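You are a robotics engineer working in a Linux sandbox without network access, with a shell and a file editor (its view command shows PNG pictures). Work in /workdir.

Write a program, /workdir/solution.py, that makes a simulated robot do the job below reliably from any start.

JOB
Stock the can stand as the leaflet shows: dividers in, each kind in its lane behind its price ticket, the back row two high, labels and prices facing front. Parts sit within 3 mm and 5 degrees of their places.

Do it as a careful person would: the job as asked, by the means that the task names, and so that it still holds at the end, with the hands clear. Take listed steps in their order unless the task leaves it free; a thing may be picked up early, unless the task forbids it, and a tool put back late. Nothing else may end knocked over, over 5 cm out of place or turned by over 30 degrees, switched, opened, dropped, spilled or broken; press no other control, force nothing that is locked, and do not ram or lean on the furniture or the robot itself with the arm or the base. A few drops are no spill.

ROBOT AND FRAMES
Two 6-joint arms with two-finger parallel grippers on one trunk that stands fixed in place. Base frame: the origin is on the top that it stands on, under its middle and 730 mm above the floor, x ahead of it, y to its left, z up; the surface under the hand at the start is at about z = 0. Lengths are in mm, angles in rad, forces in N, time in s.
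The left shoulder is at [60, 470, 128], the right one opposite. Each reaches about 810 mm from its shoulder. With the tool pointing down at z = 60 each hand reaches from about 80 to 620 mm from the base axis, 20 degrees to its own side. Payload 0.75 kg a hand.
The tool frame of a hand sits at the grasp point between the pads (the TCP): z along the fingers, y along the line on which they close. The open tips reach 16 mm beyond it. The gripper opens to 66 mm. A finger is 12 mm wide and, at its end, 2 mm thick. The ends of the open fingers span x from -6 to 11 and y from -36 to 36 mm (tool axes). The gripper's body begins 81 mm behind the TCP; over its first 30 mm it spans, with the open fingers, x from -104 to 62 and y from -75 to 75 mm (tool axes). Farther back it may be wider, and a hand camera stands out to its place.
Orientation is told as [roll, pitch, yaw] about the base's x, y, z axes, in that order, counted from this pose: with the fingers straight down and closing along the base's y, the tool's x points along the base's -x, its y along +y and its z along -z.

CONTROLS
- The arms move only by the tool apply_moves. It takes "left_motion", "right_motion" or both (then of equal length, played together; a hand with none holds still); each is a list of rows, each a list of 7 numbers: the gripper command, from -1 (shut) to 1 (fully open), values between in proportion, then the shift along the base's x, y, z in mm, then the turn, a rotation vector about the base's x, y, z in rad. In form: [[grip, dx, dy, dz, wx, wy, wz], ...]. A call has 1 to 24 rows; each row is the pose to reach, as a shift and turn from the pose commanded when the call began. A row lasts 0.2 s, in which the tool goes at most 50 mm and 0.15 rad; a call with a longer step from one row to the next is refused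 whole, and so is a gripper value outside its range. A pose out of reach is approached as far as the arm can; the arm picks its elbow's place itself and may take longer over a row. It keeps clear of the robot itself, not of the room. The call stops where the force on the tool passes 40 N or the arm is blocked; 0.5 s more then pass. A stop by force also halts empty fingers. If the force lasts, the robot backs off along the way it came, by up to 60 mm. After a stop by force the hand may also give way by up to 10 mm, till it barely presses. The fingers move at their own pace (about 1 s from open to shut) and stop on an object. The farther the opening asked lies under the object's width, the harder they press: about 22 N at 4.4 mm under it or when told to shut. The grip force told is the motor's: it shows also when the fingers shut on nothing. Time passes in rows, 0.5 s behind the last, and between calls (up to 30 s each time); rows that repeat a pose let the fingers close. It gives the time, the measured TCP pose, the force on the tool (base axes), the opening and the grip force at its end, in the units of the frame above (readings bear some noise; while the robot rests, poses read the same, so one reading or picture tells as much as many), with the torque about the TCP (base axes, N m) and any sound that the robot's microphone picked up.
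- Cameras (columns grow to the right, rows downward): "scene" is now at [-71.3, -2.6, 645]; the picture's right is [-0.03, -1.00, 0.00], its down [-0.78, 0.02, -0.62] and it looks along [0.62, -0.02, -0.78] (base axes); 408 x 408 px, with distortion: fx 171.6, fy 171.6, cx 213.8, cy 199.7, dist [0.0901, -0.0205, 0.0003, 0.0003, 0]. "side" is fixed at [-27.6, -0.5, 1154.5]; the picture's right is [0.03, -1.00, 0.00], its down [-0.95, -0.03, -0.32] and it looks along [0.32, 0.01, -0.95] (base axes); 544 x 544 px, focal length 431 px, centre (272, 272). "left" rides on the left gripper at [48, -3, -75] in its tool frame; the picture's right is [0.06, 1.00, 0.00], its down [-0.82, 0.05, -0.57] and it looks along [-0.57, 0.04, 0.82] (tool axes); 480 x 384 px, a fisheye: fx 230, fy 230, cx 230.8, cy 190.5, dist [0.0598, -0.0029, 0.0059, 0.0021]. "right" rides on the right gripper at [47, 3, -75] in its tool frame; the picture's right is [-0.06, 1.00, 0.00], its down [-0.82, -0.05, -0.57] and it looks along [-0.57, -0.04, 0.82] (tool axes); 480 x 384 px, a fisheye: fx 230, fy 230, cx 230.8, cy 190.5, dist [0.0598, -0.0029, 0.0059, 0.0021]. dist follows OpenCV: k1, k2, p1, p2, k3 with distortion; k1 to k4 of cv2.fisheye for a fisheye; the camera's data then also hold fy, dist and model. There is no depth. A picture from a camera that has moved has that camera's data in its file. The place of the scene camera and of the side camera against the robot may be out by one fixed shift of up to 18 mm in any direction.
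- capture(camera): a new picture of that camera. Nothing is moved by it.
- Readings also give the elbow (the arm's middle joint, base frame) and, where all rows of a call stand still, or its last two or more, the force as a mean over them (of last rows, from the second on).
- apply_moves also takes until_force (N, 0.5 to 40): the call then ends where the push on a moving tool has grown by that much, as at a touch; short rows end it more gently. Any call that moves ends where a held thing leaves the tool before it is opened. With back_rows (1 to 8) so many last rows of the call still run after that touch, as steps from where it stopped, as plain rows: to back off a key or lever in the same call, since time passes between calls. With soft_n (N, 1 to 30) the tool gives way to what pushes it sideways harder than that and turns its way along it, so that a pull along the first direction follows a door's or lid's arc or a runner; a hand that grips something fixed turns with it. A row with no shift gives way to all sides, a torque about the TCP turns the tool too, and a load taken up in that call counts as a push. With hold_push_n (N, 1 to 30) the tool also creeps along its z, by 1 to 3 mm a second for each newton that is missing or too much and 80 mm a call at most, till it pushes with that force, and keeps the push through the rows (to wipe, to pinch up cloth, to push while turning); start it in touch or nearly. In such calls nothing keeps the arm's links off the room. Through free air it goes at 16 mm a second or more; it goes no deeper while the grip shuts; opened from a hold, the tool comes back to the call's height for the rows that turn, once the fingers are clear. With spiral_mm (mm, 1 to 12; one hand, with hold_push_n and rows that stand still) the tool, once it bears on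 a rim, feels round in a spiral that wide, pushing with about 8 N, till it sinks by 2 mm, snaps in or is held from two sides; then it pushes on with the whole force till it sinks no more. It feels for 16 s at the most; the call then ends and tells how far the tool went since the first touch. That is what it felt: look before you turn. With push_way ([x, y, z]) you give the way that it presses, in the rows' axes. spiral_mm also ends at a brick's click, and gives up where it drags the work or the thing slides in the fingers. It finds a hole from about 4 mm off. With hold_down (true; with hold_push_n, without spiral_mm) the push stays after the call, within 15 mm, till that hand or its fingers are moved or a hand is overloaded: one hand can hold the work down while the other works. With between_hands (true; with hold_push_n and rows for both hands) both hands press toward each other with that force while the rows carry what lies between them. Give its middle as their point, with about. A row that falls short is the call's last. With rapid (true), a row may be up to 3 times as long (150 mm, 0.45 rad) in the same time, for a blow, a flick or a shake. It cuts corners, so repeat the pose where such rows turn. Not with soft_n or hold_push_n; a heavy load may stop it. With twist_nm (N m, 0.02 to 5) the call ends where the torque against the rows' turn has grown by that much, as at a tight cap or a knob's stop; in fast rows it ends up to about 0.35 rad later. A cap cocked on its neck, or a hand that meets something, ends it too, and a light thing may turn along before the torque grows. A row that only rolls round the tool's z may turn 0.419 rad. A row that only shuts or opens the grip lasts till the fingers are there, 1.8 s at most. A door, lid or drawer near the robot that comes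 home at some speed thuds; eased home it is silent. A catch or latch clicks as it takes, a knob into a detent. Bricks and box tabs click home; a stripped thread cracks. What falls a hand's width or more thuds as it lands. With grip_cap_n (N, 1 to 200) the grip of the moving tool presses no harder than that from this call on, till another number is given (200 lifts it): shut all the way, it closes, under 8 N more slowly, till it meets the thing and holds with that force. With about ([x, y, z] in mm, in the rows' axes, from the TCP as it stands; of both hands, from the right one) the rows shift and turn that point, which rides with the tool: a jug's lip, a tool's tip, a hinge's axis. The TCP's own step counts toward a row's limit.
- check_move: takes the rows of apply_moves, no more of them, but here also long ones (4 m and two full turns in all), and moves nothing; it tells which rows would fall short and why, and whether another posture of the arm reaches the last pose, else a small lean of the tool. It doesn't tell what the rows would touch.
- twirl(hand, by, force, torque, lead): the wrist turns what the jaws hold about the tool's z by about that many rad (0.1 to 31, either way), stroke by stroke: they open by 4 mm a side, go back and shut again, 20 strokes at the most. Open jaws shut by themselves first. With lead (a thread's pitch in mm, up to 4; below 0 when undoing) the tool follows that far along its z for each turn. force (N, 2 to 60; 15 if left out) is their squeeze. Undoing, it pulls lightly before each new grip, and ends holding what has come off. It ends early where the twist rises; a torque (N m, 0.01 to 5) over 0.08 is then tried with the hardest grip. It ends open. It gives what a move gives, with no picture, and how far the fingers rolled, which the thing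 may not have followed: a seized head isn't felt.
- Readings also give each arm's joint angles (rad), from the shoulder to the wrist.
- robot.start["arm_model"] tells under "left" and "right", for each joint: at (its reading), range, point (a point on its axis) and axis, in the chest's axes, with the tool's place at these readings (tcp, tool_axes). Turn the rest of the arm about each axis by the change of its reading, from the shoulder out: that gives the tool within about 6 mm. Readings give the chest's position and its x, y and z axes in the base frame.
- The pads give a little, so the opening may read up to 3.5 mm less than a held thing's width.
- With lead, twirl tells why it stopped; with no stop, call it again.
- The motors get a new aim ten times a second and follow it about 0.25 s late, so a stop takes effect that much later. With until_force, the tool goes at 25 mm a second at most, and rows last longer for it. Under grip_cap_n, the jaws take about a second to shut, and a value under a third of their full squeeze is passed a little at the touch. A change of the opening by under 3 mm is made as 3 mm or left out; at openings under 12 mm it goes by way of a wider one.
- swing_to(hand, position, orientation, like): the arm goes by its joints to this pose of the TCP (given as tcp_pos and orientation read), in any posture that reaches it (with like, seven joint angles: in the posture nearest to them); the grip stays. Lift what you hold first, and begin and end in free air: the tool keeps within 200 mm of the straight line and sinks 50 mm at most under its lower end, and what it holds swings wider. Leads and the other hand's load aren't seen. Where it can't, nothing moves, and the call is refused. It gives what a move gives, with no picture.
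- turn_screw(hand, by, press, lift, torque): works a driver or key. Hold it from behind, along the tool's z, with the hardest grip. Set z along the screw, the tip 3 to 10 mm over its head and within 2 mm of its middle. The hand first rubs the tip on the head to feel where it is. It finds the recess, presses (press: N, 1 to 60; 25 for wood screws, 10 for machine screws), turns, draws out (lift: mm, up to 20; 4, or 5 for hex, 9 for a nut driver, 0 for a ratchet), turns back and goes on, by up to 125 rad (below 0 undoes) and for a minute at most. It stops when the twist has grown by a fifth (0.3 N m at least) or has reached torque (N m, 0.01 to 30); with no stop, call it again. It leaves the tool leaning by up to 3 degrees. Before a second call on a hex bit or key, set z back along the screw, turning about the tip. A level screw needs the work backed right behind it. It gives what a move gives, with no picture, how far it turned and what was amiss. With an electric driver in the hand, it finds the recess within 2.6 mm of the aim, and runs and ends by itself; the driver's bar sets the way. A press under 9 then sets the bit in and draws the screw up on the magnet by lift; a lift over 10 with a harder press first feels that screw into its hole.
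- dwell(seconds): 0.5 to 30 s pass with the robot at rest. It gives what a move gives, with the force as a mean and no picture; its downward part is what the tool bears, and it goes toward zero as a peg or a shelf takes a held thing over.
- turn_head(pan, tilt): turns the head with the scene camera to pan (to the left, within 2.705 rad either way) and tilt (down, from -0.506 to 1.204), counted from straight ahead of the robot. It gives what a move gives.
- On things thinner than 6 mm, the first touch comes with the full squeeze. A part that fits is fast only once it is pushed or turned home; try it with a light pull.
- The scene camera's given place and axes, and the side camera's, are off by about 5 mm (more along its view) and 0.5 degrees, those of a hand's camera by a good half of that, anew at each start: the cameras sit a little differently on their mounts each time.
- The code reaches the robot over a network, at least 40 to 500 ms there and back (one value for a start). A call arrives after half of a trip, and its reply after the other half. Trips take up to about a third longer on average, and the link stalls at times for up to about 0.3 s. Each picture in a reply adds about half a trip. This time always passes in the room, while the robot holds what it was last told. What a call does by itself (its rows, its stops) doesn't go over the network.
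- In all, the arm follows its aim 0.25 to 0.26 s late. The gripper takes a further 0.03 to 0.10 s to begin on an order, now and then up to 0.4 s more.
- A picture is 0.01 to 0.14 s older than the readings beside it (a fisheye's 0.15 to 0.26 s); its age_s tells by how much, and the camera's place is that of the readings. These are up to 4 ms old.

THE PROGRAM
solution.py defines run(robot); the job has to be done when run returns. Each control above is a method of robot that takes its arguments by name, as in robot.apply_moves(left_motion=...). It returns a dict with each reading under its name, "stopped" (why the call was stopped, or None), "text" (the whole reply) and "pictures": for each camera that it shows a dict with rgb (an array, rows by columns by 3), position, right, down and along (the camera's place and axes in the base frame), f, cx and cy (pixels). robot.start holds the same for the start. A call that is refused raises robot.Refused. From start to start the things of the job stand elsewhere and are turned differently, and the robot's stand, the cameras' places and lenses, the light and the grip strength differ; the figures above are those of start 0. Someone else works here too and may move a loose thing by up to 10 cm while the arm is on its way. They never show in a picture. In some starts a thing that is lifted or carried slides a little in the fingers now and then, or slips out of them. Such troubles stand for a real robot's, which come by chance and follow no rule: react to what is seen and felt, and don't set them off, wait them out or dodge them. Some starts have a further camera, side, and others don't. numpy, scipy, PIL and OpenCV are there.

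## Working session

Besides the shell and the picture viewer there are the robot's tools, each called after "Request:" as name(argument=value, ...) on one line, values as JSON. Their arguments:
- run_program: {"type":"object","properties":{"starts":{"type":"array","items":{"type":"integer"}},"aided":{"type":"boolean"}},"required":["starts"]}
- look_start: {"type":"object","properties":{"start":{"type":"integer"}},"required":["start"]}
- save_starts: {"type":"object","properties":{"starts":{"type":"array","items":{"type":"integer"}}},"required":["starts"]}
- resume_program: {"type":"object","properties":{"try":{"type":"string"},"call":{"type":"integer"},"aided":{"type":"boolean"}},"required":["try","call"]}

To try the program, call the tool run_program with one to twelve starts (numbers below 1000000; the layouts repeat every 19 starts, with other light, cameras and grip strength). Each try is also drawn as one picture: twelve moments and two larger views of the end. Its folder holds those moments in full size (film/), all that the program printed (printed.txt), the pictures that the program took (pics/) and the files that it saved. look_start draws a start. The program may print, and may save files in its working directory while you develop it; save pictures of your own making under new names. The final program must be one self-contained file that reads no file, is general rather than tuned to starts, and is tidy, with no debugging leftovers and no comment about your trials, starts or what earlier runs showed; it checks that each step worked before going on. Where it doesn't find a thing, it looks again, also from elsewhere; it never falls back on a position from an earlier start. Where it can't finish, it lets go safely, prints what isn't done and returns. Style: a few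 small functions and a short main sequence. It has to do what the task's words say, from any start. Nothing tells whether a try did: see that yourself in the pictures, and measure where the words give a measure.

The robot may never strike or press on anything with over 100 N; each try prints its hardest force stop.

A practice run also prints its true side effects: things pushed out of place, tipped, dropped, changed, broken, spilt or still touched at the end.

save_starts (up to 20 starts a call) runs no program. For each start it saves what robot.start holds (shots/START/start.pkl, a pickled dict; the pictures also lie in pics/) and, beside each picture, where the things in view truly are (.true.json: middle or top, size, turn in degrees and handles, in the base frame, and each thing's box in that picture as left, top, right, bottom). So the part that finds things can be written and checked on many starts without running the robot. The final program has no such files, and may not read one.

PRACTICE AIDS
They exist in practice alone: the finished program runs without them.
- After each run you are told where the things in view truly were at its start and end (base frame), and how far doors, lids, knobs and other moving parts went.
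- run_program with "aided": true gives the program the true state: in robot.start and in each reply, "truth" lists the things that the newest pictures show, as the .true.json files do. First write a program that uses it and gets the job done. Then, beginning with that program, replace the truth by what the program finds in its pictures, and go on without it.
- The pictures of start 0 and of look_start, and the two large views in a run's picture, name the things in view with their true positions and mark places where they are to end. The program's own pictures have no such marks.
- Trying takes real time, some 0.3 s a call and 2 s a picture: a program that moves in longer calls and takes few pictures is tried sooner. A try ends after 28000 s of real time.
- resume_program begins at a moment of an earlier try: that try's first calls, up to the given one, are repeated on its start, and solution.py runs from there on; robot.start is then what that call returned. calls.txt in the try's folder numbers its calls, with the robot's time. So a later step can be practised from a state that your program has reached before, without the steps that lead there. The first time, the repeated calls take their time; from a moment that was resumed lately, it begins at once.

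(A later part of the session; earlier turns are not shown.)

```bash
cd /workdir && cat src/37_labels.py src/40_arm.py src/50_scene.py; head -c 600 src/36_inks.py
```

```text
# ---------------------------------------------------------------- reading which way a can's label faces

BANDS = (68, 77), (46, 55), (22, 34)
BLANK_BAND = 60, 64


def label_bands(view, T, but):
    """Brightness against the blank label, and its weight, by band and by degree around a can's front."""
    outward = -np.stack([np.cos(TURNS), np.sin(TURNS), 0 * TURNS], 1)
    levels, weights = [], []
    for low, high in BANDS + (BLANK_BAND,):
        points = outward * LABEL_RADIUS + np.linspace(low, high, 7)[:, None, None] * (0, 0, 1)
        sight = view.eye(T) - points[3]
        distance = np.linalg.norm(sight, axis=1)
        facing = np.maximum((sight * outward).sum(1) / distance - 0.2, 0)
        seen = view.shows(T, points[[0, -1]].reshape(-1, 3), but).reshape(2, -1).all(0)
        levels.append(sample(view.tones[..., 0], view.pixels(T, points)).mean(0))
        weights.append(seen * facing * (150 / distance) ** 2)
    return np.array(levels[:-1]) - levels[-1], np.array(weights[:-1]) * (weights[-1] > 0)


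def label_turn(views, colour, T, but):
    """By how much a can is turned beyond its pose T, and how well its label then matches."""
    ink = np.array([np.interp(TURNS, TURNS[::3], list(map(int, row)), period=2 * np.pi) for row in LABELS[colour]])
    turned = np.array([np.roll(ink, shift, 1) for shift in range(-180, 180)])
    both = seen = known = 1e-9
    for view in views:
        level, weight = label_bands(view, T, but)
        share = weight / (weight.sum(1, keepdims=True) + 1e-9)
        level = level - (level * share).sum(1, keepdims=True)
        model = turned - (turned * share).sum(2, keepdims=True)
        both, seen = both + (weight * level * model).sum((1, 2)), seen + (weight * (level ** 2 + 0.0002)).sum()
        known = known + (weight * (model ** 2 + 0.05)).sum((1, 2))
    match = both / np.sqrt(seen * known)
    return TURNS[match.argmax()], match.max()

# ---------------------------------------------------------------- the arms

JOINTS = [0, 1, 3, 4, 5, 6]
FINGERTIPS = pose((3.4, 0, 15))
OPEN, SHUT, WRIST = 66.0, 0.0, 200.0


class Trouble(Exception):
    """A step did not work."""


class Arm:
    """One arm. Its readings are corrected by offsets that the pictures of the stand teach."""

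    def __init__(self, robot, name, state, own):
        self.robot, self.name, self.state, self.own = robot, name, state, own
        model = robot.start["arm_model"][name]
        chest = frame(robot.start["chest position"], robot.start["chest axes"])
        self.q = self.zero = np.array(model["at"])[JOINTS]
        self.limits = np.array(model["range"])[JOINTS].T
        self.points = carry(chest, np.array(model["point"])[JOINTS])
        axes = np.array(model["axis"])[JOINTS] @ chest[:3, :3].T
        self.axes = axes / np.linalg.norm(axes, axis=1, keepdims=True)
        self.tool = chest @ frame(model["tcp"], model["tool_axes"])
        self.side = 1 if name == "left" else -1
        self.lag, self.bias = np.zeros(6), np.eye(4)
        self.grip, self.held, self.hold, self.parked = OPEN, None, None, False
        self.told_mount = inv(self.read(robot.start)) @ View(robot.start["pictures"][name]).told
        self.mount = inv(FINGERTIPS) @ self.told_mount

    def chain(self, q):
        """The TCP's pose in the base frame at these joint angles, and its Jacobian."""
        T, points, axes = np.eye(4), [], []
        for point, axis, turn in zip(self.points, self.axes, q - self.zero):
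            points.append(carry(T, point))
            axes.append(T[:3, :3] @ axis)
            joint = pose(point, axis * turn)
            joint[:3, 3] -= joint[:3, :3] @ point
            T = T @ joint
        T = T @ self.tool
        return T, np.vstack([np.cross(axes, T[:3, 3] - points).T, np.transpose(axes)])

    def solve(self, T, q):
        """The joint angles near q that bring the TCP nearest to a pose in the base frame."""
        scale = np.array([1, 1, 1, 200, 200, 200])
        for _ in range(30):
            now, jacobian = self.chain(q)
            miss, jacobian = gap(now, T) * scale, jacobian * scale[:, None]
            if np.abs(miss).max() < 0.02:
                break
            step = np.linalg.solve(jacobian.T @ jacobian + 25 * np.eye(6), jacobian.T @ miss)
            q = np.clip(q + step * min(1, 0.4 / np.abs(step).max()), *self.limits)
            q[2] = max(q[2], 0.22)
        return q

    def read(self, reply):
        turn = Rotation.from_euler("xyz", reply[self.name + "_orientation"]).as_rotvec()
        T = pose(reply[self.name + "_tcp_pos"], turn) @ DOWN
        self.q = self.solve(T, np.array(reply[self.name + "_joint angles"])[JOINTS])
        self.opening = round(reply[self.name + "_opening"], 1)
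        return T

    def offsets(self, state):
        """The base's pose, the joints' offsets and the fingertips' pose on the TCP."""
        own = state[self.own]
        return flat(state[0], state[1], 0, state[2]), own[:6], FINGERTIPS @ pose(own[6:9], own[9:])

    def modelled(self, state):
        base, joints, tips = self.offsets(state)
        return base @ self.chain(self.q + joints)[0] @ tips

    @property
    def tips(self):
        """The fingertips' true pose."""
        return self.modelled(self.state) @ self.bias

    @property
    def shoulder(self):
        return carry(self.offsets(self.state)[0], self.points[1])

    def joints_along(self, path):
        """The joint readings at which the fingertips are at each pose of a path."""
        base, joints, tips = self.offsets(self.state)
        goals = [self.q]
        for T in path:
            goals.append(self.solve(inv(base) @ T @ inv(tips @ self.bias), goals[-1] + joints) - joints)
        return goals[1:]

    def play(self, q):
        """How far each joint trails its aim because of friction."""
        lever = np.linalg.norm((self.chain(q)[0][:3, 3] - self.points[1])[:2])
        return np.array([2.5, 4 + 0.027 * lever, 3 + 0.004 * lever, 2, 2.2, 2]) / 1000

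    def drive(self, goals, free=True):
        """Takes the joints through their goals, each led by its play; not 'free' where the hand may be held up."""
        q, lag, aims = self.q, self.lag, []
        for goal in goals:
            play = self.play(goal)
            share = np.clip((np.abs(goal - q) - 0.0003) / (0.2 * play), 0, 1)
            q, lag = goal, lag + share * (np.sign(goal - q) * play - lag)
            aims.append(q + lag)
        self.command(aims)
        if free:
            self.lag = lag

    def command(self, aims, rest=1):
        """Plays joint aims as rows, and notes how far the joints stay behind the last."""
        poses = [self.chain(self.q + self.lag)[0]]
        for aim in aims:
            poses += between(poses[-1], self.chain(aim)[0], 48.0)
        poses += [poses[-1]] * rest
        for first in range(0, len(poses) - 1, 24):
            rows = [[self.grip / 33 - 1, *map(float, gap(poses[first], T))] for T in poses[first + 1:first + 25]]
            reply = self.robot.apply_moves(**{self.name + "_motion": rows})
            self.read(reply)
            if reply["stopped"]:
                self.lag = np.zeros(6)
                raise Trouble(f"the {self.name} arm was stopped: {reply['stopped']}")
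        self.lag = aims[-1] - self.q

    def glide(self, *goals, pace=30.0, free=True):
        """Moves the fingertips through poses along straight lines, and slows down toward the last."""
        path = [self.tips]
        for goal in goals:
            path += between(path[-1], goal, pace)
        path.insert(-1, moved(path[-2], 0.7 * gap(path[-2], path[-1])))
        self.drive(self.joints_along(path[1:]), free)

    def dip(self, depth, free=True):
        """Lowers the hand a little with the shoulder alone, so that it does not slide on what it meets."""
        self.drive([self.q + (0, -depth / self.chain(self.q)[1][2, 1], 0, 0, 0, 0)], free)

    def fine_step(self, point, shift, turn=0.0, depth=0.0):
        """The joint step that shifts and turns a frame of the hand with the wrist, and lowers it with the shoulder."""
        base, joints, _ = self.offsets(self.state)
        tcp, jacobian = self.chain(self.q + joints)
        flow, axes = jacobian[:3].T @ base[:3, :3].T, jacobian[3:].T @ base[:3, :3].T
        flow = flow + np.cross(axes, (self.tips @ point - base @ tcp)[:3, 3])
        level, shoulder = np.vstack([flow[:, :2].T, axes[:, 2]]), -depth / flow[1, 2]
        return np.array([0, shoulder, 0, *np.linalg.solve(level[:, 3:], [*shift, turn] - shoulder * level[:, 1])])

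    def nudge(self, shift, turn, point):
        self.drive([self.q + self.fine_step(point, shift, turn)])

    def feel(self, middle, sway, depth):
        """Sways the part in the hand slowly to both sides of a point while lowering it."""
        onward = self.fine_step(self.hold, middle - (self.tips @ self.hold)[:2, 3], depth=depth)
        aside = self.fine_step(self.hold, sway)
        aside *= 1 if aside @ onward > 0 else -1
        shares = np.interp(range(1, 23), (0, 6, 17, 22), (0, 1, -1, 0))
        self.drive([self.q + min(1, (i + 1) / 11) * onward + share * aside for i, share in enumerate(shares)])

    def settle(self, goal, within, point=np.eye(4)):
        """Corrects until the frame 'point' of the hand is about that near (mm) to the goal, seen from above."""
        far = 0
        for _ in range(7):
            miss = gap(self.tips @ point, goal)
            far += np.linalg.norm(miss[:3]) > 7
            if far > 3:
                raise Trouble(f"the {self.name} hand does not get to where it is sent")
            if np.hypot(*miss[:2]) > 4.5 or abs(miss[2]) > 10 or np.hypot(*miss[3:5]) > 1.8 * DEG:
                self.glide(goal @ inv(point), pace=12.0)
            elif abs(miss[2]) > 3.5:
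                self.dip(-0.8 * miss[2])
            elif np.hypot(*miss[:2]) > within or abs(miss[5]) > within * DEG:
                self.nudge(0.85 * miss[:2], miss[5], point)
            else:
                return

    def set_grip(self, opening):
        if opening != self.grip:
            self.grip, lag = opening, self.lag
            self.command([self.q + lag], rest=2 + int(abs(opening - self.opening) / 13))
            self.lag = lag

# ---------------------------------------------------------------- what is known of the scene

class Scene:
    """The robot, its calibration against the stand, and the parts as last seen."""

    def __init__(self, robot):
        self.robot, self.parts = robot, []
        self.state = np.zeros(27)
        one_arm = [0.5 * DEG] * 3 + [3 * DEG, 2 * DEG, 3 * DEG] + [1.2] * 3 + [0.3 * DEG] * 3
        self.spread = np.diag(np.array([14, 14, 1.5 * DEG] + one_arm * 2) ** 2)
        self.left = Arm(robot, "left", self.state, slice(3, 15))
        self.right = Arm(robot, "right", self.state, slice(15, 27))
        self.arms = self.left, self.right

    def capture(self, camera):
        view = View(self.robot.capture(camera=camera)["pictures"][camera])
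        view.around = [(STAND, STAND, np.eye(4), 0.5)]
        view.around += [(part, part.shape, part.pose, 1.0) for part in self.resting()]
        for arm in self.arms:
            if arm.held and arm.name != camera:
                view.around += [(arm, finger_shape(arm.opening), arm.tips, 2.0), (arm, BODY, arm.tips, 0.0)]
                view.around.append((arm.held, arm.held.shape, arm.tips @ arm.hold, 2.0))
        return view

    def other(self, arm):
        return self.right if arm is self.left else self.left

    def resting(self):
        return [part for part in self.parts if part is not self.left.held and part is not self.right.held]

    def clearance(self, points, but=None):
        """How far these points stay from the table and from all that stands on it."""
        least = points[:, 2].min()
        things = [(STAND, np.eye(4)), (BOUNDS, np.eye(4))]
        for shape, T in things + [(part.shape, part.pose) for part in self.resting() if part is not but]:
            near = ((points - carry(T, shape.middle)) ** 2).sum(1) < (shape.radius + 20) ** 2
            if near.any():
                least = min(least, shape.distance(carry(inv(T), points[near])).min())
        return least

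    def look(self, arm, draws=0):
        """A picture from a hand; what it shows of the stand corrects the arm's calibration."""
        view = self.capture(arm.name)
        q = arm.solve(view.told @ inv(arm.told_mount), arm.q)
        arm.q, arm.lag = q, arm.lag + arm.q - q
        view.pose = arm.modelled(self.state) @ arm.mount
        view.in_hand = [(arm, finger_shape(arm.opening), inv(arm.mount), 1.5)]
        if arm.held:
            view.in_hand.append((arm.held, arm.held.shape, inv(arm.mount) @ arm.hold, 2.0))
        self.calibrate(arm, view, draws)
        arm.bias = inv(arm.modelled(self.state)) @ view.pose @ inv(arm.mount)
        return view

    def calibrate(self, arm, view, draws):
        """One step of a Kalman filter: the stand's pose in the picture against the expected one."""
        back, steps = inv(arm.modelled(self.state)), 0.01 * np.sqrt(np.diag(self.spread))
        slope = np.stack([-six(arm.modelled(self.state + step) @ back) / step.sum() for step in np.diag(steps)], 1)
        spread = slope @ self.spread @ slope.T + doubt(0.7, 0.2, view.pose)
        view.fit = fit = locate(view, STAND, np.eye(4), spread, STAND, draws)
        view.sure = fit.amount > 40 and fit.support > 0.42 and oddness(np.eye(4), fit.pose, spread) < 60
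        if view.sure:
            gain = self.spread @ slope.T
            self.state += gain @ np.linalg.solve(spread, six(fit.pose))
            self.spread -= gain @ np.linalg.solve(spread + np.linalg.inv(fit.firmness + 1e-6 * np.eye(6)), gain.T)
            view.pose = inv(fit.pose) @ view.pose


def find_stand(scene):
    """Finds the stand in the head camera's picture, and so the robot's place in the stand's frame."""
    for pan, tilt in (0, 0.95), (0.3, 0.8), (-0.3, 0.8):
        scene.robot.turn_head(pan=pan, tilt=tilt)
        view = scene.capture("scene")
        grid = np.array([(x, y, 0, 0, 0, 0) for x in range(-120, 121, 5) for y in range(-120, 121, 5)], float)
        starts = []
        for y, yaw in itertools.product((-120, 120), np.arange(-24, 25, 4) * DEG):
            scores = edge_scores(view, STAND, flat(320, y, 0, yaw), grid, STAND, 1.0)
            starts.append((scores.max(), flat(320, y, 0, yaw) @ pose(grid[scores.argmax(), :3])))
        starts = [T for _, T in sorted(starts, key=lambda start: -start[0])[:6]]
        fits = [locate(view, STAND, T, doubt(8, (0.6, 0.6, 4)), STAND) for T in starts]
        fit = max(fits, key=lambda fit: fit.support)
        if fit.support > 0.4:
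            base = inv(flat(*fit.pose[:2, 3], 0, yaw_of(fit.pose)))
            scene.state[:3] = *base[:2, 3], yaw_of(base)
            scene.head = inv(fit.pose)
            return
    raise Trouble("the stand was not found")


def calibrate_arm(scene, arm):
    """Learns the camera's mount from the fingers, and the joints' offsets from views of the stand."""
    sure, side = 0, arm.side
    for x, y, z, heading, tilt in (0, 130, 190, 35, 5), (10, 150, 170, 85, 10), (-10, 70, 160, 5, 20), (-40, 150, 230, 50, 0):
        travel(scene, arm, hand_pose((x, side * y, z), -side * heading * DEG, tilt * DEG))
        if not sure:
            view = scene.capture(arm.name)
            view.pose, view.around = arm.mount, []
            fit = locate(view, finger_shape(arm.opening), np.eye(4), doubt(3.5, 0.3, arm.mount), draws=1500)
            if fit.support < 0.6:
                continue
            arm.mount = inv(fit.pose) @ arm.mount
        sure += scene.look(arm, draws=6000).sure
        if sure == 3:
            return
    raise Trouble(f"the {arm.name} hand's camera did not make out the stand")

LABELS = {
    "red": (
        "111111111111111111111111111111111111111112247887677776566667777777777779877752111221111111111111111111111111122111111112",
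        "001245666666666678888841111111111111111112343343334333333333332344454455555566422221122211123434433333333333111111111111",
        "111245555556676777666631111111111111111111111111111111111111111111111112111111111110000000002554433322211111111111111111",
    ),
    "yellow": (
        "433333333333333223332333333333333333333344443223333333333333333333333333332334333333333333333333344444444567777777865544",
        "223455566667777
```

```bash
cd /workdir && cat src/60_planning.py src/70_skills.py src/80_job.py
```

```text
# ---------------------------------------------------------------- planning

class Handling:
    """How a kind of part is held, looked at and carried."""

    def __init__(self, spot, headings, tilts, width, opening, peek, cruise):
        self.grasps = [(hand_pose(spot, heading * DEG, tilt * DEG), tilt / 25 + max(0, abs(heading) - 60) / 60)
                       for heading in headings for tilt in tilts]
        self.width, self.opening, self.peek, self.cruise = width, opening, peek, cruise


HANDLING = {
    DIVIDER: Handling((9, 0, 64), [0], (20, 30, 40, 50), width=6, opening=18, peek=(60, 45, 55), cruise=70),
    TICKET: Handling((0, 0, 20), (-90, 90), (0, 10, 20), width=3, opening=20, peek=(15, 40, 45), cruise=65),
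    CAN: Handling((0, 0, 63), range(-165, 181, 15), (0, 10, 20, 28, 35), width=53, opening=62, peek=(60, 0, 47), cruise=112),
}


def strain(arm, tips):
    """How awkward a pose is for the arm; infinite where it cannot take it."""
    wrist = carry(tips, (0, 0, -WRIST - FINGERTIPS[2, 3])) - arm.shoulder
    roll = abs(wrap(heading_of(tips) - np.arctan2(wrist[1], wrist[0])))
    if np.linalg.norm(wrist) > 599 or np.hypot(*wrist[:2]) < 105 or roll > 145 * DEG:
        return np.inf
    return (max(0, np.linalg.norm(wrist) - 530) / 35) ** 2 + max(0, 160 - np.hypot(*wrist[:2])) / 30 + roll ** 2 / 6


def grasp_costs(scene, arm, part, T):
    """The cost of each grasp of a part that rests at T."""
    handling, costs = HANDLING[part.shape], []
    for grasp, _ in handling.grasps:
        tips = T @ grasp
        cost = max(strain(arm, tips), strain(arm, raised(tips, max(15, handling.cruise - T[2, 3]))))
        if cost < np.inf:
            room = scene.clearance(carry(tips, hand_points(handling.opening)), part)
            cost += np.inf if room < 1.5 else max(0, 10 - room) ** 2 / 12
        costs.append(cost)
    return np.array(costs)


def stopovers(scene, part):
    """Free places where a part can be put down for a new grip or for the other hand."""
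    if part.shape is CAN:
        places = [flat(x, y, 0, yaw * DEG) for x, y in ((-75, 0), (-75, 80), (-75, -80)) for yaw in range(-90, 91, 30)]
    else:
        places = [place for shape, _, place in layout() if shape is part.shape]
    others = [other for other in scene.parts if other is not part]
    room = 75 if part.shape is CAN else 20
    return [T for T in places if all(np.linalg.norm((other.pose - T)[:2, 3]) > room for other in others)]


def plan(scene, parts, goal):
    """The first leg of the easiest way to bring one of the parts to the goal: part, arm, grasp and target."""
    own = np.array([cost for _, cost in HANDLING[parts[0].shape].grasps])
    taking = {(part, arm): own + grasp_costs(scene, arm, part, part.pose) for part in parts for arm in scene.arms}
    giving = {arm: grasp_costs(scene, arm, parts[0], goal) for arm in scene.arms}
    legs = [(costs + giving[arm], part, arm, goal) for (part, arm), costs in taking.items()]
    if min(leg[0].min() for leg in legs) > 7:
        for stop in stopovers(scene, parts[0]):
            there = {arm: grasp_costs(scene, arm, parts[0], stop) for arm in scene.arms}
            onward = 3 + min((own + there[arm] + giving[arm]).min() for arm in scene.arms)
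            legs += [(costs + there[arm] + onward, part, arm, stop) for (part, arm), costs in taking.items()]
    costs, part, arm, target = min(legs, key=lambda leg: leg[0].min())
    if costs.min() == np.inf:
        raise Trouble(f"no hand can bring a {part} to its place")
    return part, arm, HANDLING[part.shape].grasps[costs.argmin()][0], target


def passable(scene, arm, corners):
    """Whether the hand and its load keep clear on a way, the more so the farther from its ends."""
    points = hand_points(OPEN if arm.grip == OPEN else arm.opening)
    if arm.held:
        points = np.concatenate([points, carry(arm.hold, arm.held.shape.shell)])
    for T in [T for A, B in itertools.pairwise(corners) for T in between(A, B, 15.0)]:
        out = min(np.linalg.norm((T - end)[:2, 3]) for end in (corners[0], corners[-1]))
        low = carry(raised(T, -min(10, 0.3 * out)), points)
        if scene.clearance(low) < min(12, 2 + 0.15 * out) or low[:, 2].min() < min(45, out):
            return False
    return True


def route(scene, arm, goal):
    """Moves the hand to a pose by the lowest way that is clear."""
    arm.parked, start = False, arm.tips
    for height in min(start[2, 3], goal[2, 3]) + np.arange(0, 260, 12):
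        corners = [raised(T, max(0, height - T[2, 3])) for T in (start, goal)]
        if abs(wrap(heading_of(goal) - heading_of(start))) > 90 * DEG or abs(heading_of(goal) - heading_of(start)) > np.pi:
            middle = (corners[0] + corners[1])[:3, 3] / 2
            outward = middle - arm.shoulder
            ahead = np.arctan2(outward[1], outward[0])
            heading = ahead + (wrap(heading_of(start) - ahead) + wrap(heading_of(goal) - ahead)) / 2
            corners.insert(1, moved(corners[0], (*(middle - corners[0][:3, 3]), 0, 0, wrap(heading - heading_of(start)))))
        if passable(scene, arm, corners):
            ways = [T for T, before in zip(corners + [goal], [start] + corners) if not np.allclose(T, before)]
            return arm.glide(*ways or [goal])
    raise Trouble(f"the {arm.name} hand has no clear way")


def park(scene, arm):
    """Takes a hand up and back to its own side."""
    if not arm.parked:
        x, y, _ = arm.shoulder
        route(scene, arm, hand_pose((x + 190, y - arm.side * 110, 260), -arm.side * 20 * DEG, 0))
        arm.parked = True


def travel(scene, arm, goal):
    park(scene, scene.other(arm))
    route(scene, arm, goal)


# ---------------------------------------------------------------- looking at parts

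def in_stand(T):
    return -5 < T[0, 3] < WALL_BACK and abs(T[1, 3]) < OUTER


def survey(scene, arms, height=200):
    """Looks over the table with these hands and notes all parts there that are not in the stand."""
    views = []
    for arm in arms:
        arm.set_grip(OPEN)
        for ahead, y in (130, 220), (220, 220), (310, 230), (370, 390), (280, 400), (190, 400):
            travel(scene, arm, hand_pose((arm.shoulder[0] + ahead, arm.side * y, height), 0, 0))
            views.append(scene.look(arm))
    scene.parts = [part for part in scene.parts if in_stand(part.pose) or all(part.pose[1, 3] * arm.side < -100 for arm in arms)]
    for view in views:
        view.around = [thing for thing in view.around if thing[0] is STAND or thing[0] in scene.parts]
    wanted = collections.Counter((shape, colour) for shape, colour, _ in layout())
    wanted.subtract((part.shape, part.colour) for part in scene.parts)
    for part in find_parts(views, wanted, standing):
        scene.parts.append(part)
        if part.shape is CAN:
            part.pose = part.pose @ flat(0, 0, 0, label_turn(views, part.colour, part.pose, part)[0])


def leeway(part, shift):
    """How a resting part may lie off its noted pose; a slot of the stand leaves it only its own plane."""
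    if part.shape is CAN:
        return doubt((shift, shift, 0.3 if in_stand(part.pose) else 1.0), (0.1, 0.1, 0.05))
    if in_stand(part.pose):
        return doubt((0.4, 0.8, 3), (5, 0.7, 0.4)) if part.shape is TICKET else doubt((0.8, 0.4, 3), (0.4, 1.5, 0.2))
    return doubt((shift, shift, 0.6), (1.2, 0.6, shift) if part.shape is DIVIDER else (0.8, 1.0, shift))


def sight(view, part, shift):
    """Corrects a resting part's pose from a picture, and tells whether it is seen there."""
    fit = locate(view, part.shape, part.pose, leeway(part, shift), part, draws=int(150 * shift))
    hits, count = tint_counts(view, part.shape, part.colour, fit.pose, part)
    seen = fit.amount > 10 and fit.support > 0.36 and hits + 3 > 0.4 * count
    if seen:
        part.pose = fit.pose
    return seen


def inspect(scene, arm, part, grasp):
    """Looks at a part from just before its grasp, and notes where it is and which way it faces."""
    back, aside, up = HANDLING[part.shape].peek
    tips = part.pose @ grasp
    level = flat(*tips[:3, 3], heading_of(tips))
    point = carry(level, (-back, aside * np.sign(carry(inv(level), arm.shoulder)[1]), up))
    upright = hand_pose(point, heading_of(tips), 12 * DEG)
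    if part.shape is TICKET:
        heading = yaw_of(part.pose) + np.sign(carry(inv(part.pose), arm.shoulder)[1]) * -40 * DEG
        upright = hand_pose(carry(flat(*tips[:3, 3], heading), (-35, 0, 55)), heading, 15 * DEG)
    arm.set_grip(OPEN)
    travel(scene, arm, upright if part.shape is not CAN and strain(arm, upright) < 5 else moved(tips, point - tips[:3, 3]))
    view = scene.look(arm)
    if not sight(view, part, 4.0):
        raise Trouble(f"the {part} is not where it was")
    if part.shape is CAN:
        turn, match = label_turn([view], part.colour, part.pose, part)
        part.pose = flat(*part.pose[:3, 3], yaw_of(part.pose) + turn * (match > 0.5))


def squared(shape, hold):
    """A part's pose in the hand, made to lie evenly between the pads."""
    across = hold[1, :3] * (1, 1, 0) if shape is CAN else hold[1, :3].round()
    hold = pose(turn=np.cross(hold[:3, :3] @ across, (0, 1, 0))) @ hold
    hold[1, 3] = 0
    return hold


def check_hold(scene, arm):
    """Looks at the part in the hand and notes how it sits in the fingers."""
    part = arm.held
    view = scene.look(arm)
    if abs(arm.opening - HANDLING[part.shape].width + 1) > (5 if part.shape is CAN else 1.9):
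        raise Trouble(f"the {part} is not in the {arm.name} hand")
    arm.hold = squared(part.shape, arm.hold)
    sway = 0.1 if part.shape is DIVIDER else 1.0
    spread = doubt((1.5 * sway, 0.25, 2.0 * sway), (0.15, 2.5 * sway, 0.15), inv(arm.hold))
    fit = locate(view, part.shape.lifted, arm.tips @ arm.hold, spread, part, draws=500)
    if fit.support > 0.35:
        arm.hold = inv(arm.tips) @ fit.pose


def watch(scene, arm):
    """Has the other hand see how the part sits lengthwise, which the holding hand's own camera cannot."""
    helper, part = scene.other(arm), arm.held
    if helper.parked:
        helper.set_grip(OPEN)
        route(scene, helper, hand_pose((50, arm.tips[1, 3] + helper.side * 205, 160), -helper.side * 80 * DEG, 25 * DEG))
    spread = doubt((3.0, 0.1, 3.0), (0.05, 5.0, 0.05), inv(arm.hold))
    fit = locate(scene.look(helper), part.shape, arm.tips @ arm.hold, spread, part, draws=1500)
    if fit.support > 0.35:
        arm.hold = inv(arm.tips) @ fit.pose


# ---------------------------------------------------------------- taking and putting

def take(scene, arm, part, grasp):
    """Grips a part and lifts it out of whatever it stands in."""
    handling = HANDLING[part.shape]
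    above = part.shape.shell[:, 2].max() - grasp[2, 3] + 12
    travel(scene, arm, raised(part.pose @ grasp, above))
    if not sight(scene.look(arm), part, 1.5):
        raise Trouble(f"the {part} is not where it was")
    tips = flat(*part.pose[:3, 3], yaw_of(part.pose)) @ grasp
    tips[:3, 3] = (part.pose @ grasp)[:3, 3]
    arm.set_grip(handling.opening)
    arm.settle(raised(tips, above), 2.0)
    arm.glide(tips, pace=12.0)
    arm.settle(tips, 1.2)
    arm.set_grip(SHUT)
    arm.held, arm.hold = part, inv(arm.tips) @ part.pose
    arm.glide(raised(arm.tips, clear_height(scene, part, part.pose, 25) + 8), pace=12.0)
    check_hold(scene, arm)


def clear_height(scene, part, T, least=0):
    """How far above T a part is clear of the things around it."""
    return next(h for h in range(least, 400, 3) if scene.clearance(carry(raised(T, h), part.shape.shell), part) > 5.5)


def line_up(scene, arm, goal, within):
    """Brings the part in the hand to just above a pose, by sight."""
    arm.glide(raised(goal, 7) @ inv(arm.hold), pace=12.0)
    check_hold(scene, arm)
    arm.settle(raised(goal, 6.5), within, arm.hold)


def height_over(arm, T):
    return (arm.tips @ arm.hold - T)[2, 3]


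def press(arm, *goals):
    """Moves the part in the hand through poses, as far as it goes."""
    arm.glide(*[goal @ inv(arm.hold) for goal in goals], pace=6.0, free=False)


def enter_slot(scene, arm, rim, across):
    """Lowers the part onto the mouth of its slot and feels to both sides; tells whether it sank in."""
    line_up(scene, arm, rim, 1.0)
    arm.dip(max(2.5, height_over(arm, rim) - 1))
    aim = height_over(arm, rim)
    for reach in 1.5, 1.5, 2.2, 3.0, 3.5:
        depth = np.clip(4.5 - (height_over(arm, rim) - aim), 0, 3.5)
        arm.feel(rim[:2, 3], reach * np.array(across), depth)
        aim -= depth
        if height_over(arm, rim) < -3.2:
            return True
    return False


def seat_ticket(scene, arm, target):
    """Enters the slot with the nearer corner first, slides that to the slot's end, and rights the ticket going down."""
    near = np.sign(arm.shoulder[1])
    corner = pose((0, 25 * near, 0))
    tipped = target @ corner @ pose(turn=(-8 * DEG * near, 0, 0)) @ inv(corner)
    rim = LIP_TOP - target[2, 3]
    if enter_slot(scene, arm, moved(tipped, (0, -3 * near, rim)), (1, 0)):
        press(arm, moved(tipped, (0, 1.5 * near, rim - 6)))
        press(arm, moved(target, (0, 1.5 * near, rim - 7)), raised(target, -2))


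def seat_divider(scene, arm, target):
    """Enters the gap in the middle rail clear of the back wall, slides to that wall, and goes down along it."""
    watch(scene, arm)
    if enter_slot(scene, arm, moved(target, (-7, 0, RAIL_TOP - target[2, 3])), (0, 1)):
        for x, z in (-6, 38), (2, 33), (1, -4):
            press(arm, moved(target, (x, 0, z)))


def seat_can(scene, arm, target):
    over = raised(target, clear_height(scene, arm.held, target))
    arm.glide(over @ inv(arm.hold), pace=12.0)
    arm.settle(over, 1.5, arm.hold)
    line_up(scene, arm, target, 0.9)
    for _ in range(2):
        if height_over(arm, target) > 1.2:
            arm.dip(height_over(arm, target) + 3)


def put(scene, arm, target):
    """Carries the part in the hand to a target, sets it down or into its slot, and lets go."""
    part = arm.held
    over = moved(target, (-7, 0, 100)) if part.shape is DIVIDER else raised(target, clear_height(scene, part, target) + 16)
    travel(scene, arm, over @ inv(arm.hold))
    for _ in range(5):
        check_hold(scene, arm)
        {CAN: seat_can, TICKET: seat_ticket, DIVIDER: seat_divider}[part.shape](scene, arm, target)
        if height_over(arm, target) < (3 if part.shape is CAN else 7):
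            return let_go(arm, target)
        arm.glide(raised(arm.tips, 15), over @ inv(arm.hold), pace=12.0)
    raise Trouble(f"the {part} does not go into its place")


def let_go(arm, target):
    """Opens the fingers and draws them up and off the part."""
    part, arm.held, T = arm.held, None, arm.tips @ arm.hold
    part.pose = flat(*T[:2, 3], target[2, 3], yaw_of(T)) if part.shape is CAN else target
    arm.set_grip(HANDLING[part.shape].opening)
    top = carry(part.pose, part.shape.shell)[:, 2].max()
    arm.glide(raised(arm.tips, top + 14 - arm.tips[2, 3]), pace=12.0)


# ---------------------------------------------------------------- the job

def layout():
    """Shape, colour and place of each part, in the leaflet's order."""
    lanes = [(colour, (1.5 - lane) * PITCH) for lane, colour in enumerate(("blue", "yellow", "red", "green"))]
    front, back = (LIP_BACK + RAIL_FRONT) / 2, (RAIL_BACK + WALL_FRONT) / 2
    places = [(DIVIDER, "white", flat((LIP_BACK + WALL_FRONT) / 2, y, 8)) for y in (-PITCH, 0, PITCH)]
    places += [(TICKET, colour, flat(TICKET_SLOT, y, 14)) for colour, y in lanes]
    for x, z in (back, BACK_FLOOR), (front, FRONT_FLOOR), (back, BACK_FLOOR + CAN_HEIGHT):
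        places += [(CAN, colour, flat(x, y, z)) for colour, y in lanes]
    return places


def is_at(part, place):
    miss = gap(part.pose, place)
    return np.hypot(*miss[:2]) < 2.0 and abs(miss[2]) < 2.2 and np.linalg.norm(miss[3:]) < 3.2 * DEG


def loose(scene, shape, colour):
    return [part for part in scene.parts if (part.shape, part.colour, part.placed) == (shape, colour, False)]


def bring(scene, parts, place):
    """Brings one of the parts to the place, by way of a stopover where that is needed, and sees that it is there."""
    for _ in range(5):
        part, arm, grasp, target = plan(scene, parts, place)
        known = part.pose
        inspect(scene, arm, part, grasp)
        if abs(wrap(yaw_of(part.pose) - yaw_of(known))) < 8 * DEG:
            take(scene, arm, part, grasp)
            put(scene, arm, target)
            inspect(scene, arm, part, grasp)
            parts, part.placed = [part], is_at(part, place)
            if part.placed:
                return
    raise Trouble(f"the {part} is not in its place")


def stock(scene, shape, colour, place):
    for height in 150, 220, None:
        try:
            if not loose(scene, shape, colour):
                raise Trouble(f"no {colour} {shape.name} was found")
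            return bring(scene, loose(scene, shape, colour), place)
        except Trouble as trouble:
            print(trouble)
            if not height or scene.left.held or scene.right.held:
                raise
            survey(scene, scene.arms, height)
```

```bash
cd /workdir && cat dev/tail.py dev/m2.py lg load.py fits.py mont.py; ls; ls runs
```

```text
# ================= dev logging
import pickle, time, sys, os
np.set_printoptions(precision=1, suppress=True, linewidth=170)
LOG = dict(views=[], moves=[]); LF = open('dev.txt', 'w'); CLOCK = [0, 0]
def log(*a): print(f'[{CLOCK[1]} {CLOCK[0]:.0f}s]', *a, file=LF, flush=True)
def d6(v): return np.r_[v[:3], np.degrees(v[3:])]
class Spy:
    def __init__(s, r): s.r = r; s.start = r.start; s.Refused = r.Refused; s.truth = r.start.get('truth')
    def __getattr__(s, n):
        def f(**k):
            r = getattr(s.r, n)(**k); CLOCK[1] += 1; CLOCK[0] = r.get('clock', CLOCK[0]); s.truth = r.get('truth', s.truth)
            if n == 'capture':
                p = r['pictures'][k['camera']]; LOG['views'].append(dict(pic={a: b for a, b in p.items() if a != 'rgb'}, cam=k['camera'], truth=r.get('truth'), call=CLOCK[1], fits=[]))
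            else:
                s.last = r
                if r.get('stopped') or any(w in r['text'] for w in ('sound', 'short', 'heard', 'left the')): log('TEXT', [l for l in r['text'].split('\n') if not l.startswith(('left_', 'right_', 'chest', 'head', 'clock')) and 'allow a turn' not in l])
            return r
        return f
_look, _locate, _command, _capture = Scene.look, locate, Arm.command, Scene.capture
def shape_name(s): return {id(STAND): 'STAND', id(CAN): 'CAN', id(DIVIDER): 'DIVIDER', id(TICKET): 'TICKET'}.get(id(s), 'FINGERS')
def capture(self, camera):
    v = _capture(self, camera); v.rec = LOG['views'][-1]; v.rec['pose'] = v.pose
    v.rec['around'] = [(shape_name(s), P, g, getattr(k, 'colour', None)) for k, s, P, g in v.around]
    return v
def look(self, arm, *a, **k):
    before = arm.tips; v = _look(self, arm, *a, **k)
    v.rec.update(pose=v.pose, mount=arm.mount, opening=arm.opening, state=self.state.copy(), q=arm.q, held=arm.held and (shape_name(arm.held.shape), arm.hold, arm.held.colour))
    log('look', arm.name, 'sure' if v.sure else 'UNSURE', 'sup %.2f amt %.0f' % (v.fit.support, v.fit.amount), 'bias', d6(six(arm.bias)), 'jump', d6(gap(before, arm.tips)))
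    return v
def locate(view, shape, prior, spread, *a, **k):
    f = _locate(view, shape, prior, spread, *a, **k)
    if hasattr(view, 'rec'): view.rec['fits'].append(dict(shape=shape_name(shape), cam=view.pose, prior=prior, spread=spread, pose=f.pose, support=f.support, amount=f.amount))
    return f
def command(self, aims, *a, **k):
    q0, lag0 = self.q, self.lag
    try: _command(self, aims, *a, **k)
    finally: LOG['moves'].append(dict(arm=self.name, q0=q0, lag0=lag0, aims=aims, q=self.q, held=self.held is not None, call=CLOCK[1], opening=self.opening, force=self.robot.last[self.name + '_contact_force']))
_glide = Arm.glide
def glide(self, *goals, **k):
    _glide(self, *goals, **k); log('  glide', self.name, goals[-1][:3, 3], 'miss', d6(gap(goals[-1], self.tips)), 'op %.1f' % self.opening, 'F', self.robot.last[self.name + '_contact_force'])
Scene.look, Scene.capture, Arm.command, Arm.glide = look, capture, command, glide
def dev(main):
    def run(robot):
        LOG['start'] = {k: v for k, v in robot.start.items() if k != 'pictures'}; t = time.time()
        try: main(Spy(robot))
        finally: pickle.dump(LOG, open('dev.pkl', 'wb')); log('real %.0f s, cpu %.0f' % (time.time() - t, time.process_time()))
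    return run
def truth_near(scene, part):
    base = flat(*scene.state[:2], 0, scene.state[2]); c = carry(part.pose, (0, 0, {CAN: 44, DIVIDER: 45, TICKET: 20}[part.shape]))
    ts = [(np.linalg.norm(carry(base, t['centre']) - c), i, t) for i, t in enumerate(scene.robot.truth or [])]
    if not ts or min(ts)[0] > 30: return ''
    t = min(ts)[2]; return 'TRUE %s yaw %d tilt %d z %s' % (np.array(t['centre']), t['yaw'] + 90, t['tilt'], t['foot_top_z'][0])
def wrapped(name, after=None, before=None):
    f = globals()[name]
    def g(*a, **k):
        if before: before(*a, **k)
        r = f(*a, **k)
        if after: after(r, *a, **k)
        return r
    globals()[name] = g
SC = []
wrapped('plan', after=lambda r, sc, *a: log('PLAN', r[0], r[1].name, 'head %.0f tilt %.0f' % (heading_of(r[2]) / DEG, np.arccos(-r[2][2, 2]) / DEG), 'from', d6(six(r[0].pose))[[0, 1, 2, 5]], 'to', d6(six(r[3]))[[0, 1, 2, 5]]))
def _sight(r, view, part, *a):
    f = view.rec['fits'][-1]; log(' sight', part, r, 'sup %.2f amt %.0f' % (f['support'], f['amount']), 'tint', tint_counts(view, part.shape, part.colour, f['pose'], part), 'pose', d6(six(f['pose'])), 'step', d6(gap(f['prior'], f['pose'])), truth_near(SC[0], part))
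wrapped('sight', after=_sight)
def _hold(r, sc, arm):
    f = LOG['views'][-1]['fits'][-1]; arm.held.pose = arm.tips @ arm.hold
    log(' hold', 'sup %.2f amt %.0f op %.1f' % (f['support'], f['amount'], arm.opening), 'step', d6(gap(inv(arm.tips) @ f['prior'], inv(arm.tips) @ f['pose'])), 'pose', d6(six(arm.tips @ arm.hold)), truth_near(sc, arm.held))
wrapped('check_hold', after=_hold); wrapped('watch', after=_hold, before=lambda *a: log('WATCH'))
wrapped('label_turn', after=lambda r, *a: log(' label %.0f match %.2f' % (r[0] / DEG, r[1])))
wrapped('survey', after=lambda r, sc, *a: [log(' found', p, '%.2f' % p.score, d6(six(p.pose))[[0, 1, 2, 5]]) for p in sc.parts if not p.placed])
for n in 'take', 'put', 'let_go': wrapped(n, before=lambda *a, n=n: log(n.upper()))
def spy_move(name):
    f = getattr(Arm, name)
    def g(self, *a, **k):
        P = self.hold if self.held else np.eye(4); b = self.tips @ P; f(self, *a, **k)
        log('  ' + name, np.round(np.r_[a[1], a[2]] if name == 'feel' else a[0], 1), 'did', d6(gap(b, self.tips @ P)), 'at', d6(six(self.tips @ P))[:6 if self.held else 3], 'Fz', self.robot.last[self.name + '_contact_force'][2])
    setattr(Arm, name, g)
for n in 'nudge', 'dip', 'feel': spy_move(n)
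wrapped('enter_slot', after=lambda r, sc, arm, *a: log('ENTER', arm.held, r))
_print = print
def print(*a, **k):
    if not k: log('PRINT', *a)
    _print(*a, **k)
FIRST, LAST = 0, 19
def main(robot):
    scene = Scene(robot); SC.append(scene); find_stand(scene)
    for arm in scene.arms: calibrate_arm(scene, arm)
    survey(scene, scene.arms)
    try:
        for shape, colour, place in layout()[FIRST:LAST]:
            log('=====', colour, shape.name); stock(scene, shape, colour, place)
    except Trouble as t:
        log('TROUBLE', t); print(t)
    finally:
        LOG['state'] = scene.state; LOG['parts'] = [(p.shape.name, p.colour, p.pose, p.placed) for p in scene.parts]
run = dev(main)
#!/bin/bash
# lg run from to [exclude regex] [width]
awk -F'[][ ]' -v a=$2 -v b=$3 '$2>=a && $2<=b' runs/$1/dev.txt | grep -Ev "${4:-look}" | sed -E 's/ +/ /g; s/\[ /[/g; s/ [0-9]+s\]/]/' | cut -c1-${5:-150}
import pickle,glob,cv2,numpy as np,os
import core
from core import *
np.set_printoptions(precision=1,suppress=True,linewidth=170)
SH=dict(STAND=STAND,CAN=CAN,DIVIDER=DIVIDER,TICKET=TICKET)
def load(run):
    L=pickle.load(open(run+'/dev.pkl','rb'))
    fs=sorted([f for f in glob.glob(run+'/pics/*.png') if not os.path.basename(f).startswith('000_')],key=lambda f:int(os.path.basename(f).split('_')[0]))
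    fs=fs[len(fs)-len(L['views']):]
    for f,v in zip(fs,L['views']):
        assert v['cam'] in f; v['file']=f
    return L
def view(rec):
    p=dict(rec['pic']); p['rgb']=cv2.imread(rec['file'])[...,::-1].copy()
    v=View(p)
    if rec.get('pose') is not None: v.pose=rec['pose']
    v.around=[((k,i),SH[s],P,g) if s!="STAND" else (STAND,STAND,P,g) for i,(s,P,g,k) in enumerate(rec["around"]) if s in SH]
    if 'mount' in rec:
        v.in_hand=[('arm',finger_shape(rec['opening']),inv(rec['mount']),1.5)]
        if rec.get('held'): v.in_hand.append(('held',SH[rec['held'][0]],inv(rec['mount'])@rec['held'][1],2.0))
    v.rec=rec
    return v
def draw(v,items,scale=2,flip=True,text=None):
    im=cv2.resize(v.rgb[...,::-1],None,fx=scale,fy=scale,interpolation=cv2.INTER_CUBIC)
    for shape,T,col in items:
        s=shape.edges(v.eye(T))[:,0]
        for u in v.pixels(T,s):
            x,y=((u+.5)*scale-.5).round().astype(int)
            if 0<=x<im.shape[1] and 0<=y<im.shape[0]: im[y,x]=col
    if flip and v.fisheye: im=im[::-1,::-1].copy()
    if text: cv2.putText(im,text,(3,14),cv2.FONT_HERSHEY_SIMPLEX,0.5,(0,255,255),1)
    return im
KINDS={'herring can':'blue','pineapple can':'yellow','tomato paste can':'red','baked beans can':'green'}
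def truth_parts(truth,base):
    out=[]
    for t in truth:
        n=t['name']; m=np.array(t['centre'],float); yaw=np.radians(t['yaw']+90)
        if n=='divider': s,k,h=DIVIDER,'white',45
        elif 'ticket' in n: s,k,h=TICKET,n.split()[0],20
        else: s,k,h=CAN,KINDS[n],44
        out.append((s,k,base@flat(m[0],m[1],m[2]-h,yaw)))
    return out
def base_of(state): return flat(state[0],state[1],0,state[2])
RUNS=['runs/007_start1','runs/007_start9']+[f'runs/008_start{s}' for s in (0,4,10,14,5,7)]
def all_truth(L):
    d={}
    for r in L['views']:
        for t in r['truth'] or []: d[(t['name'],)+tuple(t['centre'])]=t
    return list(d.values())
# fits.py run call [call..] : draws the fits of these calls
from load import *
from mont import mont
import sys
def show(run,calls,out='v/a.png',cols=3,scale=2,crop=None,stand=True):
    L=load(run); ims=[]
    for r in L['views']:
        if r['call'] in calls:
            v=view(r); it=[(STAND,np.eye(4),(0,255,255))] if stand else []
            it+=[(SH[f['shape']],f['pose'],(255,0,255)) for f in r['fits'] if f['shape'] in('CAN','DIVIDER','TICKET')][-1:]
            im=draw(v,it,scale)
            if crop: im=im[crop[1]*scale:crop[3]*scale,crop[0]*scale:crop[2]*scale].copy()
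            cv2.putText(im,str(r['call']),(3,14),0,0.5,(0,255,255)); ims.append(im)
    mont(ims,out,cols)
if __name__=='__main__':
    show(sys.argv[1],[int(x) for x in sys.argv[2:]],crop=(130,60,370,384),cols=4)
import sys,cv2,numpy as np
def mont(files,out,cols=3,scale=1.0,crop=None):
    ims=[]
    for f in files:
        im=cv2.imread(f) if isinstance(f,str) else f
        if im is None: continue
        if crop: im=im[crop[1]:crop[3],crop[0]:crop[2]]
        im=cv2.resize(im,None,fx=scale,fy=scale,interpolation=cv2.INTER_CUBIC)
        if isinstance(f,str): cv2.putText(im,f[-32:],(3,12),cv2.FONT_HERSHEY_SIMPLEX,0.4,(0,255,255),1)
        ims.append(im)
    h=max(i.shape[0] for i in ims);w=max(i.shape[1] for i in ims)
    rows=(len(ims)+cols-1)//cols
    M=np.zeros((rows*h,cols*w,3),np.uint8)
    for k,i in enumerate(ims): M[k//cols*h:k//cols*h+i.shape[0],k%cols*w:k%cols*w+i.shape[1]]=i
    cv2.imwrite(out,M)
if __name__=='__main__':
    mont(sys.argv[4:],sys.argv[1],int(sys.argv[2]),float(sys.argv[3]))
__pycache__
ba0.py
build.sh
core.py
dev
fits.py
found.pkl
geo.py
kin.py
kinfits.pkl
kinfits2.pkl
lab.pkl
lab.py
layouts.pkl
lg
load.py
mklab.py
mont.py
pba.py
pics
plot.py
runs
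shots
show.py
solution.py
src
stands.pkl
start0
t1.py
t10.py
t11.py
t12.py
t13.py
t2.py
t20.py
t21.py
t22.py
t23.py
t24.py
t3.py
t4.py
t5.py
t6.py
t7.py
t8.py
t9.py
v
vis.py
002_start1
003_start0
004_start1
004_start11
004_start14
004_start8
005_start1
006_start1
007_start1
007_start9
008_start0
008_start10
008_start14
008_start4
008_start5
008_start7
009_start1
009_start14
010_start1
010_start14
011_start0
011_start1
011_start14
011_start7
012_start7
013_start7
014_start7
015_start0
015_start1
015_start14
015_start7
016_start0
016_start1
016_start10
016_start14
016_start4
016_start7
017_start0
```

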